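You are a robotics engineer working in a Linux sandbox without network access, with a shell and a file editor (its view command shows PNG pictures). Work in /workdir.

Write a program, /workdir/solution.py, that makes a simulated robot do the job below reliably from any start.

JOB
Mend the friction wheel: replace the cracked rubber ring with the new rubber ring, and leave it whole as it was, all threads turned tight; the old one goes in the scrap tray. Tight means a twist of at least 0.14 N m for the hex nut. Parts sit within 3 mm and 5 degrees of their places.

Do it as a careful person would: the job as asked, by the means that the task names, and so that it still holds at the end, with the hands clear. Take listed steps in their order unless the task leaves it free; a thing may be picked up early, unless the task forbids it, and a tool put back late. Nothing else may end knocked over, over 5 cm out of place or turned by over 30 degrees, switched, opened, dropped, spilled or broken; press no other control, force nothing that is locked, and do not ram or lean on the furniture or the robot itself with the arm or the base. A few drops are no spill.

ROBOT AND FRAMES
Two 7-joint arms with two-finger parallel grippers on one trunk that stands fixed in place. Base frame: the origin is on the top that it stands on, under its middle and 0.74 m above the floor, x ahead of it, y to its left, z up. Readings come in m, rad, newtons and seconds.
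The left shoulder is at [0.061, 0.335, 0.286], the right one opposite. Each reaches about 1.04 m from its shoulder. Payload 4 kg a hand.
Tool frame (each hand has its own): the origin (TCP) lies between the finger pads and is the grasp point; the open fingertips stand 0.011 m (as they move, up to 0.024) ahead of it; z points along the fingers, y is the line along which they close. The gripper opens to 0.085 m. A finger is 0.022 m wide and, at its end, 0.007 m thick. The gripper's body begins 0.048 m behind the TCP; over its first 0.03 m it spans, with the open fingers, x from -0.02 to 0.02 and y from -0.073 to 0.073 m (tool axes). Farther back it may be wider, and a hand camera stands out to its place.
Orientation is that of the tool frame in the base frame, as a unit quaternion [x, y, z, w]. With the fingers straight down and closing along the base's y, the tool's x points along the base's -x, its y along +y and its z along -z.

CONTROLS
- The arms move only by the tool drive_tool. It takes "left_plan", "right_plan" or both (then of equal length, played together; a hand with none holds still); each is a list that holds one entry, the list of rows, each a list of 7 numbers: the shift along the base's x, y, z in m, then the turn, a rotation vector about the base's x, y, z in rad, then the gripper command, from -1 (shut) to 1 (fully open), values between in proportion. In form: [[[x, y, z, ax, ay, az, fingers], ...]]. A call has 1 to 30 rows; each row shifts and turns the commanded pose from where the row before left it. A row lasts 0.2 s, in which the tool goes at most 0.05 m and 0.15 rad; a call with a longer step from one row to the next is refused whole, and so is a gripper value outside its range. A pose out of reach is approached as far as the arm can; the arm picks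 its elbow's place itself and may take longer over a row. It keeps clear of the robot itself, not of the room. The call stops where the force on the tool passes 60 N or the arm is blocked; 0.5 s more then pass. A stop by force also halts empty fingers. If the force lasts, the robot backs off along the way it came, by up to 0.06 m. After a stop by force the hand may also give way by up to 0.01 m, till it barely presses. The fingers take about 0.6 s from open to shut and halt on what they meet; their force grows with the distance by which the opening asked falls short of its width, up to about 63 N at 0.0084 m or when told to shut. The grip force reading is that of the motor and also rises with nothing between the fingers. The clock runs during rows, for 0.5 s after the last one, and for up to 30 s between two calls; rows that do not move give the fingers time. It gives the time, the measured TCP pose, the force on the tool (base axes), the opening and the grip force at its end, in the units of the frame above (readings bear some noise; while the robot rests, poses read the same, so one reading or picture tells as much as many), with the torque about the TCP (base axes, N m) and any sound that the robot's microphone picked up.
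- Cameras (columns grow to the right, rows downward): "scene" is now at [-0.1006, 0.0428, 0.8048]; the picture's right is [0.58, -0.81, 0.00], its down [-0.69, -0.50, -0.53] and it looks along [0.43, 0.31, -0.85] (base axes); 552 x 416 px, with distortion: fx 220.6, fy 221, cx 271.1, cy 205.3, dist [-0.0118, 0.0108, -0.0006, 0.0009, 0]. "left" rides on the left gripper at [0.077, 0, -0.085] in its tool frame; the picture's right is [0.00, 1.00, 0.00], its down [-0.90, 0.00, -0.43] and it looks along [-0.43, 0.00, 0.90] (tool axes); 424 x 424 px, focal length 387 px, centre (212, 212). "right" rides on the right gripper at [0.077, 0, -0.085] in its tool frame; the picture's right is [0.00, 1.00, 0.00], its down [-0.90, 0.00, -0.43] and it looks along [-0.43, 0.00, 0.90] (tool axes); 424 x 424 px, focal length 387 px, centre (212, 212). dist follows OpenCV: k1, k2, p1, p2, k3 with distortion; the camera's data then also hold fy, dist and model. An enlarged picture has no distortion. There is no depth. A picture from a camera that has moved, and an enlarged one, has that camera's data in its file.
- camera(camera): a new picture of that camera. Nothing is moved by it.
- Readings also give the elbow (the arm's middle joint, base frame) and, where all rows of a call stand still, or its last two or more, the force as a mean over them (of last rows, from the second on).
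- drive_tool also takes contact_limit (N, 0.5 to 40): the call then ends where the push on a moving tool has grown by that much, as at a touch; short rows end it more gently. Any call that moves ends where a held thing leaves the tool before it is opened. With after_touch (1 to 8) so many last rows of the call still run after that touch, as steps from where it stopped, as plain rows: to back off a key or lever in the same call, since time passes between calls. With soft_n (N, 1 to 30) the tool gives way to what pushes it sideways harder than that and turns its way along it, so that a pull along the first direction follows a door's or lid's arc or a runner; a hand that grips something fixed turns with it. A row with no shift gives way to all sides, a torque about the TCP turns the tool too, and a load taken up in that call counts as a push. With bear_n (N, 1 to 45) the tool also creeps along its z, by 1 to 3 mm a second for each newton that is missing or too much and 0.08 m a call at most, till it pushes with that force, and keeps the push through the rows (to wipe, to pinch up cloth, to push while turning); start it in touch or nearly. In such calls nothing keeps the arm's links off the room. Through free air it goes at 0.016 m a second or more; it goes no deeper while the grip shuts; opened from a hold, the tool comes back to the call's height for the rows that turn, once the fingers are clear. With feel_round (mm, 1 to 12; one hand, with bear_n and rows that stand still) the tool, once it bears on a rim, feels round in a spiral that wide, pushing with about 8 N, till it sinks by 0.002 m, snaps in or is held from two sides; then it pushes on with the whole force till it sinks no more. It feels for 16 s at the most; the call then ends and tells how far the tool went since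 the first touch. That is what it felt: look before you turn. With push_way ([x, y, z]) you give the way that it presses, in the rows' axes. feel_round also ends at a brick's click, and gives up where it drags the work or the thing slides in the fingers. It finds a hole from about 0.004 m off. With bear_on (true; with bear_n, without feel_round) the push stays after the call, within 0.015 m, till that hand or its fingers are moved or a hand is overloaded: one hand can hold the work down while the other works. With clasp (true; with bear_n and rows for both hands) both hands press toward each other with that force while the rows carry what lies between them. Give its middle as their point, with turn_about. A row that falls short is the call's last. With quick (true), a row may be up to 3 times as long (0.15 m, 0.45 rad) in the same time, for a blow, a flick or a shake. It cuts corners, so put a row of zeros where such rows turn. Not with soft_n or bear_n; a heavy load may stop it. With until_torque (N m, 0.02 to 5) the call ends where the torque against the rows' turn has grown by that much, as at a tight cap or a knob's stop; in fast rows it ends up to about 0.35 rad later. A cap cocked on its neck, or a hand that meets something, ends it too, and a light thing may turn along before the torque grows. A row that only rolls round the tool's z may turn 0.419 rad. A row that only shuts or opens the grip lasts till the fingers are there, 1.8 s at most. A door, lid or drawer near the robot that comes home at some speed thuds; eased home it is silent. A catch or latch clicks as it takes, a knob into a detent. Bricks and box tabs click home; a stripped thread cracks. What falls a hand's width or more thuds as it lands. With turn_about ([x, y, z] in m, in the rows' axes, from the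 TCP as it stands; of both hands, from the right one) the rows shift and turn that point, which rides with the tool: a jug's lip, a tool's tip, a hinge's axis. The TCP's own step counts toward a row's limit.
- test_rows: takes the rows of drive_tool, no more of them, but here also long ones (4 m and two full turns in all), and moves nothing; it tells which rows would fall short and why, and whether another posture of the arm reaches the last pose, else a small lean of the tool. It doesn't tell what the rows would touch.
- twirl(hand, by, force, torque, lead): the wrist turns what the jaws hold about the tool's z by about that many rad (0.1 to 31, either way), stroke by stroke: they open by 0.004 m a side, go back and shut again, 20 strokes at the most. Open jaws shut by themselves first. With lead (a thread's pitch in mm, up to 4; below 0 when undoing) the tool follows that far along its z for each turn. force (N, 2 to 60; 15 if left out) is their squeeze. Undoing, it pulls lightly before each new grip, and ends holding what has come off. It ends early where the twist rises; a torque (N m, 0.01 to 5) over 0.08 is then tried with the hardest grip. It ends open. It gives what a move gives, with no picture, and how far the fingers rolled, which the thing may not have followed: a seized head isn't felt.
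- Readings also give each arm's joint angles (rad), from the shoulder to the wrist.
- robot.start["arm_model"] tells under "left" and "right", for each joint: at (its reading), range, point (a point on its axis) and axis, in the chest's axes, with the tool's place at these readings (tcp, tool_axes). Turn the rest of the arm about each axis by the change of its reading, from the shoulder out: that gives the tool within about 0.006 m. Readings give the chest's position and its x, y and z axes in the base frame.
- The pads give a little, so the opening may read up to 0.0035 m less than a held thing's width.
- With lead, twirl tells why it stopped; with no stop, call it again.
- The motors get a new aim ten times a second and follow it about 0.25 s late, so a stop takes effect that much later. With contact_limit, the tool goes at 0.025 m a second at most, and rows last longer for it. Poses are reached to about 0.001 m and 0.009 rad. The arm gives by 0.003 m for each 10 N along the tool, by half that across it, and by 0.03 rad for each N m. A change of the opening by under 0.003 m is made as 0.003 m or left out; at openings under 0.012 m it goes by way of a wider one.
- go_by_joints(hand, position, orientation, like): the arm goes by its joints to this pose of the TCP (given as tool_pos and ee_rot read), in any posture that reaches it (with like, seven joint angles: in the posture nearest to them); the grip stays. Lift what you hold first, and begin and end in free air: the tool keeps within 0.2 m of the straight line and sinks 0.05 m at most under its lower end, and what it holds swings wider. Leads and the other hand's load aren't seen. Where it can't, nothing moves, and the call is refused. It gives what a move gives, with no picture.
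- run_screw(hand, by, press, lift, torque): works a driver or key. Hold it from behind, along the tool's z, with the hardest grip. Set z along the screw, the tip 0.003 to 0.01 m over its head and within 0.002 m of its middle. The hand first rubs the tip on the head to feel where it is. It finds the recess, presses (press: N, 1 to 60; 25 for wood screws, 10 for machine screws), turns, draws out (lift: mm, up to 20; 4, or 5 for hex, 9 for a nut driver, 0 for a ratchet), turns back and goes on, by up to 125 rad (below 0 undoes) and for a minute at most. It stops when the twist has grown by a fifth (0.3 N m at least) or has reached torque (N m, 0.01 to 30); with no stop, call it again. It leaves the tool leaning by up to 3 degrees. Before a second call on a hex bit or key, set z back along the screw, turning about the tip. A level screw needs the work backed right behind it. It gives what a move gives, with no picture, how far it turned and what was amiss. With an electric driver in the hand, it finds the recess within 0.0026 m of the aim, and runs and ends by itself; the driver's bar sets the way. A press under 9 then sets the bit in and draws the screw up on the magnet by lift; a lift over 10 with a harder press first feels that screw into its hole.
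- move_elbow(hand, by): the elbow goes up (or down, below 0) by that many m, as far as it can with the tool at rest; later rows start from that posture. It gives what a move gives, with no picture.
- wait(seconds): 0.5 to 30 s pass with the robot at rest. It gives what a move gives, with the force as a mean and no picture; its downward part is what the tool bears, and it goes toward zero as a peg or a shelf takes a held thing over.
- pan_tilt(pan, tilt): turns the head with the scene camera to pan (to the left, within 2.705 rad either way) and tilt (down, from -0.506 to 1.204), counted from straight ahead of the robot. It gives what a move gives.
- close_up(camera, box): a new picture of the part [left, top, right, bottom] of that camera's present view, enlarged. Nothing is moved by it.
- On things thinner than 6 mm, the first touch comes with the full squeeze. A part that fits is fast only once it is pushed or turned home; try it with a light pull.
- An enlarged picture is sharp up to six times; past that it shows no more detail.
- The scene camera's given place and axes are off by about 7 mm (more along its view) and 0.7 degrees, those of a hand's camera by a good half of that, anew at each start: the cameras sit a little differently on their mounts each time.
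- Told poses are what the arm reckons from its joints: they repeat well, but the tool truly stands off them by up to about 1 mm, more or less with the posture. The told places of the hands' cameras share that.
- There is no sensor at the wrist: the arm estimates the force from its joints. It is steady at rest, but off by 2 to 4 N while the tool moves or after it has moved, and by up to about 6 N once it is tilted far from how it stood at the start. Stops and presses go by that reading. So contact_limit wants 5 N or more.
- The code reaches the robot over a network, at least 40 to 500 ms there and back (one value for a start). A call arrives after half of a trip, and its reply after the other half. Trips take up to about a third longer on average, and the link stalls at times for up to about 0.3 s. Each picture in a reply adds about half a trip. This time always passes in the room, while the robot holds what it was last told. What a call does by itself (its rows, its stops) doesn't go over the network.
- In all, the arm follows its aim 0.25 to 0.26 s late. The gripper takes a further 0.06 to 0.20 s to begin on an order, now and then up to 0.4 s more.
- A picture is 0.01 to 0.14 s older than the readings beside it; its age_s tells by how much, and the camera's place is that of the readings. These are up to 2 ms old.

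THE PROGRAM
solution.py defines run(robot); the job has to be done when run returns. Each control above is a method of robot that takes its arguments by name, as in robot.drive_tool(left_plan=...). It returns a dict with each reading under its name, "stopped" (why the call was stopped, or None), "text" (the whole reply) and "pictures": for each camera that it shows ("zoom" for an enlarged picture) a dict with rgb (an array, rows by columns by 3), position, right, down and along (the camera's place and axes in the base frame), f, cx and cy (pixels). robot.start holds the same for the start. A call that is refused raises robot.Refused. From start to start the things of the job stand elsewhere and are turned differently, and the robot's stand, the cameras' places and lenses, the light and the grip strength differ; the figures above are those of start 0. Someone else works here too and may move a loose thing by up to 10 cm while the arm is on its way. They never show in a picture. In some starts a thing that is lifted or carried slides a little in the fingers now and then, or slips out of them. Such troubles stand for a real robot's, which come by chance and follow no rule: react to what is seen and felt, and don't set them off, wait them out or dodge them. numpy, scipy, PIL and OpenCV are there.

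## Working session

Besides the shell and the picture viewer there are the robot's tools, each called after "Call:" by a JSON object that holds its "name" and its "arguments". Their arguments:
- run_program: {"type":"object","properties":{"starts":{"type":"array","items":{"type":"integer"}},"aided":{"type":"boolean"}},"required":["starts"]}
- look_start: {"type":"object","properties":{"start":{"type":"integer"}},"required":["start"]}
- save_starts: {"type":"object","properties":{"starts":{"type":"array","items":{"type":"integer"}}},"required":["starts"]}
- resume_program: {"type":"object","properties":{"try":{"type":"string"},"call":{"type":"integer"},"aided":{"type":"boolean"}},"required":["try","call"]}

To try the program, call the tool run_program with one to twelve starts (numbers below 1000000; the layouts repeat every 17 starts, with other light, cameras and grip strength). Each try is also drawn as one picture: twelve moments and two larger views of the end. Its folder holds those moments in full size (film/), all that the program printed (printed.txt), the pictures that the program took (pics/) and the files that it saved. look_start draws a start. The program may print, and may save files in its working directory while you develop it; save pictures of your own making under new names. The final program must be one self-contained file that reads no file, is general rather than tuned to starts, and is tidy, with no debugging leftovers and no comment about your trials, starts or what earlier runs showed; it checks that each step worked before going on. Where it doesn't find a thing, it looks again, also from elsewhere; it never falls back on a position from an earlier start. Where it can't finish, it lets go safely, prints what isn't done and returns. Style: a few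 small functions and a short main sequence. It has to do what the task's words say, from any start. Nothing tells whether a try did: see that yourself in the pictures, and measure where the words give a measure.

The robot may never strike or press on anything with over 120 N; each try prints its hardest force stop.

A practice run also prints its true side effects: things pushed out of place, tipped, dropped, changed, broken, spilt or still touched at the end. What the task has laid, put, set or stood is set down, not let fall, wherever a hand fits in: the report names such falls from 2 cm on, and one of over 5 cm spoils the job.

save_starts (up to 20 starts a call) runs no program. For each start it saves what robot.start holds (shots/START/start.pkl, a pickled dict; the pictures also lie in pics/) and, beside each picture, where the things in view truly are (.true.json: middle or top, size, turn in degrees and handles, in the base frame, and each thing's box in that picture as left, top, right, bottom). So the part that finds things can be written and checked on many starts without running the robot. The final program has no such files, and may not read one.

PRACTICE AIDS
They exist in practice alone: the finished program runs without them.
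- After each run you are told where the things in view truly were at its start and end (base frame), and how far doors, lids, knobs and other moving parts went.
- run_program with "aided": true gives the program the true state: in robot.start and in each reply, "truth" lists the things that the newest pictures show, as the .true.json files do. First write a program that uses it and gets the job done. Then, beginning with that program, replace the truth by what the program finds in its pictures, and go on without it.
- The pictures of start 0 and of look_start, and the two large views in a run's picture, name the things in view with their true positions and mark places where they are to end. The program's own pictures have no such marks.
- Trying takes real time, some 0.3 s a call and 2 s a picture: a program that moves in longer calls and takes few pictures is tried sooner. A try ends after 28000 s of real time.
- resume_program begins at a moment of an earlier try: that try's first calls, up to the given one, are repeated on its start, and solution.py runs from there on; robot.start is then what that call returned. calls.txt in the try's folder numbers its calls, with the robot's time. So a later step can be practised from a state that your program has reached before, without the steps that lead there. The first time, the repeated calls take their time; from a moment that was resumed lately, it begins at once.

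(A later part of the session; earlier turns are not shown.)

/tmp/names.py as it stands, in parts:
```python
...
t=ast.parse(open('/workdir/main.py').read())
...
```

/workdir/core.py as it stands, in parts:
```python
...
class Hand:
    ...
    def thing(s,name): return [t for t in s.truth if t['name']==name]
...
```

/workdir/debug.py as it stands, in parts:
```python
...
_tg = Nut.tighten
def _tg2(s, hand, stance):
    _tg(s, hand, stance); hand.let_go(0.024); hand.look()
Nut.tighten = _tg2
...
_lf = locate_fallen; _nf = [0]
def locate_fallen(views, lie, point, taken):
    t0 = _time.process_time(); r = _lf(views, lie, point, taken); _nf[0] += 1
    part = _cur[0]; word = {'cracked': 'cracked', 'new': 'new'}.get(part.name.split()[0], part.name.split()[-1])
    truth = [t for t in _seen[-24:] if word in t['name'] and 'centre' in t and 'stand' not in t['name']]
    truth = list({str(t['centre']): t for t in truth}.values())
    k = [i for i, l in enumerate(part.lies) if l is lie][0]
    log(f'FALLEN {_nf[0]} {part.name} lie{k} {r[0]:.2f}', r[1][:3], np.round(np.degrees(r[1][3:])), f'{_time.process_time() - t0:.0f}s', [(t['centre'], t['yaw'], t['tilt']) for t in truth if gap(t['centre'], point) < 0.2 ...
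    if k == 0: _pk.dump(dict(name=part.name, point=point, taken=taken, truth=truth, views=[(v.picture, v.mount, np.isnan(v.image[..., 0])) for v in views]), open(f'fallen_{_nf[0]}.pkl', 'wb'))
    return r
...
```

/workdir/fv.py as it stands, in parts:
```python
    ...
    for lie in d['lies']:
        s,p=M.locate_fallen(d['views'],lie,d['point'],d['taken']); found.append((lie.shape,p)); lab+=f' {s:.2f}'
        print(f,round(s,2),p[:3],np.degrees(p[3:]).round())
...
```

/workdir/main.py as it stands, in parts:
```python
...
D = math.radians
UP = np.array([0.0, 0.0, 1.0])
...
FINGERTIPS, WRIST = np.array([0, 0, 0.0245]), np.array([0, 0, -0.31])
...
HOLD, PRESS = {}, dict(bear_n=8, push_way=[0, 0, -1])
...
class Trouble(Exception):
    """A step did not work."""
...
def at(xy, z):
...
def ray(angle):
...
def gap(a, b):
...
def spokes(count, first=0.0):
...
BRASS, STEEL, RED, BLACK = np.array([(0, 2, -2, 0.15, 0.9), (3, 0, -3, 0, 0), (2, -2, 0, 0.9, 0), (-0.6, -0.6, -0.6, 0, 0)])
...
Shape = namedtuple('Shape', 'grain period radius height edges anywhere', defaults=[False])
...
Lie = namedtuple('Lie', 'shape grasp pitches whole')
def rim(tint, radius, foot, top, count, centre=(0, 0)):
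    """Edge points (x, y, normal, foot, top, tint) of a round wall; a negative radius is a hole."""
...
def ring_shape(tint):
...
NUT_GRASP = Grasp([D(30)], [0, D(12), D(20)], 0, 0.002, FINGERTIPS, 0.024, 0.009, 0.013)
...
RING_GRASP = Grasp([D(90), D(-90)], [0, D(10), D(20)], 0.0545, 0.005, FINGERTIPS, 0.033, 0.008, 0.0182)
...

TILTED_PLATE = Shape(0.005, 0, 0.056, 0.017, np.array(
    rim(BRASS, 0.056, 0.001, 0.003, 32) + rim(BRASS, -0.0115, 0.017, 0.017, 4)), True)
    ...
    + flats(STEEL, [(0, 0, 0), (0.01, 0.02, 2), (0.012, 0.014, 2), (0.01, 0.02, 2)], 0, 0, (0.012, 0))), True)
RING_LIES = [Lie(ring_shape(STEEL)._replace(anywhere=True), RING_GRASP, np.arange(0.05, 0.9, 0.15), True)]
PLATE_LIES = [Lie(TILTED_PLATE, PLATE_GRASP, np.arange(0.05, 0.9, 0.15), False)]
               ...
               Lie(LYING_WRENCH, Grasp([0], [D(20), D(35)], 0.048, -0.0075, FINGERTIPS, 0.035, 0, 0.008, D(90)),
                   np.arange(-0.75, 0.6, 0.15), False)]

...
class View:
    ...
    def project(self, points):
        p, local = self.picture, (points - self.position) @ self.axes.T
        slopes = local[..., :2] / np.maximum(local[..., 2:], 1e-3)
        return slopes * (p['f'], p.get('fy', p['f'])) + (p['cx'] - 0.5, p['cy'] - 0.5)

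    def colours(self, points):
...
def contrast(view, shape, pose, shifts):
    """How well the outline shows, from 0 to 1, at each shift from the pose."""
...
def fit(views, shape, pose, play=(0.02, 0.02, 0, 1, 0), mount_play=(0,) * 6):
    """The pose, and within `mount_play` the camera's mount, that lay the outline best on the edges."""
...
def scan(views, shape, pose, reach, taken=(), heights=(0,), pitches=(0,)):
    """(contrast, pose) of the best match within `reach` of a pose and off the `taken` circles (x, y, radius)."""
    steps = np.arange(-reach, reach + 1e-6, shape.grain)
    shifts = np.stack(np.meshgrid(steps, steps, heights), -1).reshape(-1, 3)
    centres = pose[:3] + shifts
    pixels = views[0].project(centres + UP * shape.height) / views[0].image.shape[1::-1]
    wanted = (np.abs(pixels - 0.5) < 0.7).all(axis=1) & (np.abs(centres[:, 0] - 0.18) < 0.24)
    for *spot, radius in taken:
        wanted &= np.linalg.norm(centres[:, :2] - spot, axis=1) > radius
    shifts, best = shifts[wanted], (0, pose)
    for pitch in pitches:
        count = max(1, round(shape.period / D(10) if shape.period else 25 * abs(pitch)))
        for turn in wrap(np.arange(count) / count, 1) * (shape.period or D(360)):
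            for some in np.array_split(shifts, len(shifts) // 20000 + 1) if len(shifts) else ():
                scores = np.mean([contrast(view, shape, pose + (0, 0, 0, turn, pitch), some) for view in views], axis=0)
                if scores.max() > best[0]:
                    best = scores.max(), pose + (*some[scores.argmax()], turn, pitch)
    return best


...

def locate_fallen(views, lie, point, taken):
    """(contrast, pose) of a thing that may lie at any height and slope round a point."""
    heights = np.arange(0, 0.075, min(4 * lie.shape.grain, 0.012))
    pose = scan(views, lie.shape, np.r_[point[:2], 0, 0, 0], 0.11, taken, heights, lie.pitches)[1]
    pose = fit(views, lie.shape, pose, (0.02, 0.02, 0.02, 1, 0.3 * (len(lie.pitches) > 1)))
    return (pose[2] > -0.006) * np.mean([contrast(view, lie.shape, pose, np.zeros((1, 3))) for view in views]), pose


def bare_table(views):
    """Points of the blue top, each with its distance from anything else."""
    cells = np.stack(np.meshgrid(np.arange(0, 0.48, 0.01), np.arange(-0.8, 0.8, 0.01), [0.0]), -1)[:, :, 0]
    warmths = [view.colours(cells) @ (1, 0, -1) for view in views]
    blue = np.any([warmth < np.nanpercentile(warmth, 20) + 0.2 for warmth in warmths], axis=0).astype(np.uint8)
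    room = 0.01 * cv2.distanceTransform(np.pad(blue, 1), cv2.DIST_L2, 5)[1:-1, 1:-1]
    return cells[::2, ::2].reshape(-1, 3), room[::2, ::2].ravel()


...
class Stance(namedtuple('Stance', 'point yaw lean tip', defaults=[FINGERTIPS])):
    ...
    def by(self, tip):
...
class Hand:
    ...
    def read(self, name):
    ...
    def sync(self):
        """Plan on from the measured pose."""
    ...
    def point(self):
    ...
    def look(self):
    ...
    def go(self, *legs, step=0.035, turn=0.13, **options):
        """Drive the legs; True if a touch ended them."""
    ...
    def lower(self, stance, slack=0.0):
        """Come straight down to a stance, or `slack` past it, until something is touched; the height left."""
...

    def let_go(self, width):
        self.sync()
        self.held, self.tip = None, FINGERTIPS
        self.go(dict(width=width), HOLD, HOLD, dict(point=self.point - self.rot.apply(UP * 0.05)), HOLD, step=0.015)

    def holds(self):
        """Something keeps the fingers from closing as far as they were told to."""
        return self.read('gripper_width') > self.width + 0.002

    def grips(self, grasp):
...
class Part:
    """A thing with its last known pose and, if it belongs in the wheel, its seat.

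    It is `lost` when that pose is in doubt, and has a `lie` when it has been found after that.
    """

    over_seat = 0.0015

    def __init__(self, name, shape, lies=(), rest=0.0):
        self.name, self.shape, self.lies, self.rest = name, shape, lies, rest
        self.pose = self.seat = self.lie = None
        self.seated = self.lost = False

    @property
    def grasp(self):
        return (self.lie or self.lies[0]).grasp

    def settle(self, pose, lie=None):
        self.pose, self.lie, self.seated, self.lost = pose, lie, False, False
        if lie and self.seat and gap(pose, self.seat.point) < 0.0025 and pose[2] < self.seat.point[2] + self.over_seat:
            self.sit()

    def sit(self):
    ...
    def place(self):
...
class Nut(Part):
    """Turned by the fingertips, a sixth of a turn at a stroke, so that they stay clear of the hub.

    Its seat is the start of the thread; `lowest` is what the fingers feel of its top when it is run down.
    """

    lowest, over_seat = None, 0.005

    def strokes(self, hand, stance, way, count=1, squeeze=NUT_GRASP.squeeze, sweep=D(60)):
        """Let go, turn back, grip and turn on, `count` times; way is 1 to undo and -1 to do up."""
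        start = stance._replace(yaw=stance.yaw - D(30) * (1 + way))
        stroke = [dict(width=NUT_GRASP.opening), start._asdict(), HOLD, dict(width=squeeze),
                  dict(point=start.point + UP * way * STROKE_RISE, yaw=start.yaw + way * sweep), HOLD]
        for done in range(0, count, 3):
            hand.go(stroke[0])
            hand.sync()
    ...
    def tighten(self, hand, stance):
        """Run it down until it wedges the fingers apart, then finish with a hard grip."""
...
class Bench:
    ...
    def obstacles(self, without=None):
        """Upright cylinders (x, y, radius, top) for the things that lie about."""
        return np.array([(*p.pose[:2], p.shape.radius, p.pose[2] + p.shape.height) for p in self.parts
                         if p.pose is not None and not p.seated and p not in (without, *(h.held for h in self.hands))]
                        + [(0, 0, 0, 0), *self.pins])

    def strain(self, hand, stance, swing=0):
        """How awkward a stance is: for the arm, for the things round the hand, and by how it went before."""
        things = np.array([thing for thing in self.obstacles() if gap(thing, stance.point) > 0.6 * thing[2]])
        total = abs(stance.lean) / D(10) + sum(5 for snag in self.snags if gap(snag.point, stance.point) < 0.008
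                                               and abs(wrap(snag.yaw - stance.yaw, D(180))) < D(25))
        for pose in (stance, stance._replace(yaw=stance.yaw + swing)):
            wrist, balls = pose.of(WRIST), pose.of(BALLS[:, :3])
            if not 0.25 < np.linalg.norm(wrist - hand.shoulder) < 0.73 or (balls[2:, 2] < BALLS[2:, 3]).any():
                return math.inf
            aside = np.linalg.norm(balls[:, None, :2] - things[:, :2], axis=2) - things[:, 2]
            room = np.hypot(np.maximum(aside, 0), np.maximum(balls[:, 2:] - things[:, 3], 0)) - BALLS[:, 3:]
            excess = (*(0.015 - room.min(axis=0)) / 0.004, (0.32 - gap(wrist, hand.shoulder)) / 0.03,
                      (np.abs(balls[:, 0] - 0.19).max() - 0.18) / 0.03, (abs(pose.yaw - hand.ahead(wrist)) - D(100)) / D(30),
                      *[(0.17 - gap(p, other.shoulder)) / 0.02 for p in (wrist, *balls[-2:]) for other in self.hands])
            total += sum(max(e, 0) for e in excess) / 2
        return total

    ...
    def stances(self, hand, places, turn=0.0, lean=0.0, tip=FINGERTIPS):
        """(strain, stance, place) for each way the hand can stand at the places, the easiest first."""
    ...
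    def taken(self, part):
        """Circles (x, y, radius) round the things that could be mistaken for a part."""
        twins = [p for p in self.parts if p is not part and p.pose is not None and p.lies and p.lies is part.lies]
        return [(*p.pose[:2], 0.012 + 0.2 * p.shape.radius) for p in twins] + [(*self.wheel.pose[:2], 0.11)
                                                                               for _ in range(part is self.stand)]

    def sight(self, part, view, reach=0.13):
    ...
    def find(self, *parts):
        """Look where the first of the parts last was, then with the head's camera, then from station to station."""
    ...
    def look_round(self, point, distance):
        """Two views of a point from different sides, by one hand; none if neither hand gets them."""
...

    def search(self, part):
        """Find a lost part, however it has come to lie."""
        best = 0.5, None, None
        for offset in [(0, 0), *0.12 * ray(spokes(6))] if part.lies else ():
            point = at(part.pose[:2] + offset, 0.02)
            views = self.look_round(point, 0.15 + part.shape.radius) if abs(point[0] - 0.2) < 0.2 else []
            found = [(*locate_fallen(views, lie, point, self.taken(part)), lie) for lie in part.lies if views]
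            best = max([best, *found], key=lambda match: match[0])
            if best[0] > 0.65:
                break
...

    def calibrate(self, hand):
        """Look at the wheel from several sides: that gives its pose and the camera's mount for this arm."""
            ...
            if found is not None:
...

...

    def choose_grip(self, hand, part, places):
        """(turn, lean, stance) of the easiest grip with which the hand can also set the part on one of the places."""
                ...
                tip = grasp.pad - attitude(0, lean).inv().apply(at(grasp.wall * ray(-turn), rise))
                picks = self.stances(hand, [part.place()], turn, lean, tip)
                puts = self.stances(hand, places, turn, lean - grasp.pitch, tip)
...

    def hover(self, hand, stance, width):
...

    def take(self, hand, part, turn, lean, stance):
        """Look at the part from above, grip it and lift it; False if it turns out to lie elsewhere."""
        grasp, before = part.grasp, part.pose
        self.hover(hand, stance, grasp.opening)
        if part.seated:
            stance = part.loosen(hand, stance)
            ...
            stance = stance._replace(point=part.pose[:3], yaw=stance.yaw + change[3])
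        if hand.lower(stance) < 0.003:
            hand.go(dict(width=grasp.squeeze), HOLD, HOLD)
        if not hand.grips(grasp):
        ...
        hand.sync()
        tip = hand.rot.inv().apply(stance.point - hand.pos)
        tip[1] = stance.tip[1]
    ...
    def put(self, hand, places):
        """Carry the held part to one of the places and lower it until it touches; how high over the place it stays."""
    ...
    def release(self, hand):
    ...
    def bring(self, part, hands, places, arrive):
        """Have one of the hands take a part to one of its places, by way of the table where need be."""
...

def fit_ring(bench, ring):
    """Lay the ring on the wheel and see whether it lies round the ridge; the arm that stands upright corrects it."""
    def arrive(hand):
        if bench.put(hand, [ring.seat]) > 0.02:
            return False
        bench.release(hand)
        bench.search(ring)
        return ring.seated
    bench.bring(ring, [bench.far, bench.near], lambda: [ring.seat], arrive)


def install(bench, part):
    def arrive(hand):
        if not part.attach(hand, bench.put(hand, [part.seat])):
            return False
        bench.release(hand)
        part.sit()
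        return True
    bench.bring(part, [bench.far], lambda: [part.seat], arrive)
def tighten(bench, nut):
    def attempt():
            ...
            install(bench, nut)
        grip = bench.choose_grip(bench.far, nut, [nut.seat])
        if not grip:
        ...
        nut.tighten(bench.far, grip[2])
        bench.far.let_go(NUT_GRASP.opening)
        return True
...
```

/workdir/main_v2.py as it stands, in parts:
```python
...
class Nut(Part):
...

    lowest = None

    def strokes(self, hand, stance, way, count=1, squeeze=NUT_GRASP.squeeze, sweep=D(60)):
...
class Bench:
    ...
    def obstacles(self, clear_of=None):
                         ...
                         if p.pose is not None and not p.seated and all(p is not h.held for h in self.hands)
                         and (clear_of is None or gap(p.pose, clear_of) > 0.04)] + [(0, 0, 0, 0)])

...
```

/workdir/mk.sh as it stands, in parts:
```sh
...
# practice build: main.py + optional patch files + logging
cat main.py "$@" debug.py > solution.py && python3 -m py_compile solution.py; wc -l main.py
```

```bash
cd /workdir && python3 - <<'E'
s=open('main.py').read()
def rep(a,b):
    global s
    assert s.count(a)==1, (s.count(a),a)
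    s=s.replace(a,b)
def between(a,b,new):
    global s
    i=s.index(a); j=s.index(b,i); s=s[:i]+new+s[j:]

# retreat, pins, reach
between("    def let_go(self","    def holds(",'''    def let_go(self, width):
        """Open and draw back: upward, or along the fingers if they lie low."""
        self.sync()
        self.held, self.tip = None, FINGERTIPS
        back = UP if self.lean > D(-40) else -self.rot.apply(UP)
        self.go(dict(width=width), HOLD, HOLD, dict(point=self.point + 0.05 * back), HOLD, step=0.015)

''')
rep("                        + [(0, 0, 0, 0), *self.pins])","                        + [(0, 0, 0, 0)])")
rep('''        things = np.array([thing for thing in self.obstacles() if gap(thing, stance.point) > 0.6 * thing[2]])
''','''        pins = self.pins if any(p.lie and gap(p.pose, stance.point) < 0.001 for p in self.parts) else []
        things = np.array([thing for thing in (*self.obstacles(), *pins) if gap(thing, stance.point) > 0.6 * thing[2]])
''')
rep('''    over_seat = 0.0015

''','')
rep("    lowest, over_seat = None, 0.005\n","    lowest = None\n")
rep('''        if lie and self.seat and gap(pose, self.seat.point) < 0.0025 and pose[2] < self.seat.point[2] + self.over_seat:
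''','''        if lie and self.seat and (gap(pose, self.seat.point) < 0.002 + 0.1 * self.shape.radius
                                  and pose[2] < self.seat.point[2] + 0.006):
''')
rep("RING_LIES = [Lie(ring_shape(STEEL)._replace(anywhere=True), RING_GRASP,","RING_LIES = [Lie(TILTED_RING, RING_GRASP,")
rep("TILTED_PLATE = Shape(","TILTED_RING = Shape(0.006, 0, 0.063, 0.014, np.array(\n    rim(STEEL, 0.063, 0.002, 0.012, 32) + rim(STEEL, -0.046, 0.002, 0.012, 12)), True)\nTILTED_PLATE = Shape(")

# pinch
rep("    def choose_grip(self, hand, part, places):","    def choose_grip(self, hand, part, places, origin=None):")
rep("self.stances(hand, [part.place()], turn, lean, tip)","self.stances(hand, [origin or part.place()], turn, lean, tip)")
rep('''    def take(self, hand, part, turn, lean, stance):''','''    def pinch(self, hand, part, stance):
        """Come down round the part and close on it."""
        if hand.lower(stance) < 0.003:
            hand.go(dict(width=part.grasp.squeeze), HOLD, HOLD)
        if not hand.grips(part.grasp):
            self.snags.append(stance)
            raise Trouble(f'the grip on the {part.name} failed')
        hand.sync()

    def take(self, hand, part, turn, lean, stance):''')
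between("        if hand.lower(stance) < 0.003:\n            hand.go(dict(width=grasp.squeeze)","        tip = hand.rot.inv()","        self.pinch(hand, part, stance)\n")
rep('''        grasp, before = part.grasp, part.pose
        self.hover(hand, stance, grasp.opening)
''','''        before = part.pose
        self.hover(hand, stance, part.grasp.opening)
''')
between("def fit_ring(","def install(",'''def fit_ring(bench, ring):
    """Lay the ring on the wheel and centre it: each pinch of its wall draws it into place along one line."""
    def arrive(hand):
        if bench.put(hand, [ring.seat]) > 0.02:
            return False
        bench.release(hand)
        ring.sit()
        angles = ring.seat.angles
        for _ in range(3):
            turn, _, stance = bench.stand_at(bench.far, ring, ring.seat._replace(angles=angles), 0.04)
            bench.pinch(bench.far, ring, stance)
            bench.far.let_go(0.04)
            angles = [a for a in ring.seat.angles if abs(math.cos(a + turn - stance.yaw)) < 0.3]
        return True
    bench.bring(ring, [bench.far, bench.near], lambda: [ring.seat], arrive)


''')
rep('''    def pinch(self''','''    def stand_at(self, hand, part, place, width):
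        """Hover over a part that is to be worked on where it is; the grip for that."""
        grip = self.choose_grip(hand, part, [place], place)
        if not grip:
            raise Trouble(f'the {part.name} is out of reach')
        self.hover(hand, grip[2], width)
        return grip

    def pinch(self''')
between("        grip = bench.choose_grip(bench.far, nut, [nut.seat])","        bench.far.let_go(NUT_GRASP.opening)",'''        nut.tighten(bench.far, bench.stand_at(bench.far, nut, nut.seat, NUT_GRASP.opening)[2])
''')
rep('''        return [(*p.pose[:2], 0.012 + 0.2 * p.shape.radius) for p in twins] + [(*self.wheel.pose[:2], 0.11)
                                                                               for _ in range(part is self.stand)]
''','''        circles = [(*p.pose[:2], 0.012 + 0.2 * p.shape.radius) for p in twins]
        if part in (self.stand, *self.nuts):
            circles.append((*self.wheel.pose[:2], 0.11 if part is self.stand else 0.012))
        return circles
''')

# second, closer look
between("def locate_fallen(","def bare_table(",'''def locate_fallen(views, lie, point, reach, taken):
    """(contrast, pose, lie) of a thing that may lie at any height and slope within `reach` of a point."""
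    heights = np.arange(0, 0.075, min(4 * lie.shape.grain, 0.012))
    pose = scan(views, lie.shape, np.r_[point[:2], 0, 0, 0], reach, taken, heights, lie.pitches)[1]
    pose = fit(views, lie.shape, pose, (0.02, 0.02, 0.02, 1, 0.3 * (len(lie.pitches) > 1)))
    return (pose[2] > -0.008) * np.mean([contrast(view, lie.shape, pose, np.zeros((1, 3))) for view in views]), pose, lie


''')
between("    def search(self","    def calibrate(",'''    def examine(self, part, point, distance, reach):
        """(contrast, pose, lie) of the best match for a part round a point."""
        views = self.look_round(point, distance) if abs(point[0] - 0.2) < 0.21 else []
        matches = [locate_fallen(views, lie, point, reach, self.taken(part)) for lie in part.lies if views]
        return max(matches, key=lambda match: match[0], default=(0, None, None))

    def search(self, part):
        """Find a lost part, however it has come to lie: from afar round where it last was, then from close by."""
        for offset in [(0, 0), *0.12 * ray(spokes(6))] if part.lies else ():
            score, pose, lie = self.examine(part, at(part.pose[:2] + offset, 0.02), 0.15 + part.shape.radius, 0.11)
            if score > 0.45:
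                middle = pose[:3] + Rot.from_euler('ZY', pose[3:]).apply(lie.shape.edges[:, [0, 1, 5]].mean(axis=0))
                score, pose, lie = self.examine(part, middle, 0.07 + part.shape.radius, 0.006 + part.shape.radius)
            if score > 0.6:
                return part.settle(pose, lie)
        self.find(part)

''')
rep('''        p, local = self.picture, (points - self.position) @ self.axes.T
        slopes = local[..., :2] / np.maximum(local[..., 2:], 1e-3)
        return slopes * (p['f'], p.get('fy', p['f'])) + (p['cx'] - 0.5, p['cy'] - 0.5)
''','''        p, (right, down, along) = self.picture, np.tensordot(self.axes, points - self.position, (1, -1))
        along = np.maximum(along, 1e-3)
        return np.stack([p['f'] * right / along + (p['cx'] - 0.5), p.get('fy', p['f']) * down / along + (p['cy'] - 0.5)], -1)
''')
rep('''                scores = np.mean([contrast(view, shape, pose + (0, 0, 0, turn, pitch), some) for view in views], axis=0)
                if scores.max() > best[0]:
                    best = scores.max(), pose + (*some[scores.argmax()], turn, pitch)
''','''                turned = pose + (0, 0, 0, turn, pitch)
                scores = contrast(views[0], shape, turned, some)
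                likely = np.argsort(-scores)[:1 + len(some) // 20]
                scores = np.mean([scores[likely], *(contrast(view, shape, turned, some[likely]) for view in views[1:])], axis=0)
                if scores.max() > best[0]:
                    best = scores.max(), turned + (*some[likely[scores.argmax()]], 0, 0)
''')
rep("np.arange(-0.75, 0.6, 0.15), False)]","np.arange(-0.8, 0.5, 0.2), False)]")
open('main.py','w').write(s)

d=open('debug.py').read()
d=d.replace("def locate_fallen(views, lie, point, taken):","def locate_fallen(views, lie, point, reach, taken):").replace("_lf(views, lie, point, taken)","_lf(views, lie, point, reach, taken)")
d=d.replace("point=point, taken=taken,","point=point, reach=reach, taken=taken,").replace("lie{k} {r[0]:.2f}'","lie{k} {\"far\" if reach > 0.1 else \"close\"} {r[0]:.2f}'")
d=d.replace("    _tg(s, hand, stance); hand.let_go(0.024); hand.look()","    _tg(s, hand, stance)")
d=d.replace("[(t['centre'], t['yaw'], t['tilt']) for t in truth if gap(t['centre'], point) < 0.2]","[(t['centre'], t['yaw'], t['tilt']) for t in sorted(truth, key=lambda t: gap(t['centre'], r[1]))[:1]]")
open('debug.py','w').write(d)
f=open('fv.py').read()
f=f.replace("s,p=M.locate_fallen(d['views'],lie,d['point'],d['taken'])","s,p,_=M.locate_fallen(d['views'],lie,d['point'],d.get('reach',0.11),d['taken'])")
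open('fv.py','w').write(f)
E
python3 names.py; time python3 fv.py 031_start24:1 031_start17:1 031_start17:3 031_start22:1
```

```text
undefined set()
unused {'run', '__init__'}
031_start24:1 0.61 [ 0.2603 -0.1789 -0.002 ] [-30.   0.]
031_start24:1 0.49 [ 0.2592 -0.1797  0.0087] [36.  0.]
   truth [0.26, -0.179, 0.005] 30.0 0
031_start17:1 0.0 [ 0.3618  0.1495 -0.0274] [-21.   0.]
031_start17:1 0.9 [0.3867 0.2197 0.0134] [-108.    4.]
   truth [0.369, 0.172, 0.009] 162.0 91
031_start17:3 0.9 [ 0.343   0.223  -0.0026] [-30.   0.]
031_start17:3 0.58 [0.2985 0.1437 0.0707] [ 61. -14.]
   truth [0.342, 0.223, 0.051] -30.0 0
031_start22:1 0.59 [ 0.2015 -0.3213  0.0323] [-71.  -1.]
   truth [0.201, -0.32, 0.04] 91.0 0
real	1m1.680s
user	1m52.292s
sys	0m9.578s
```

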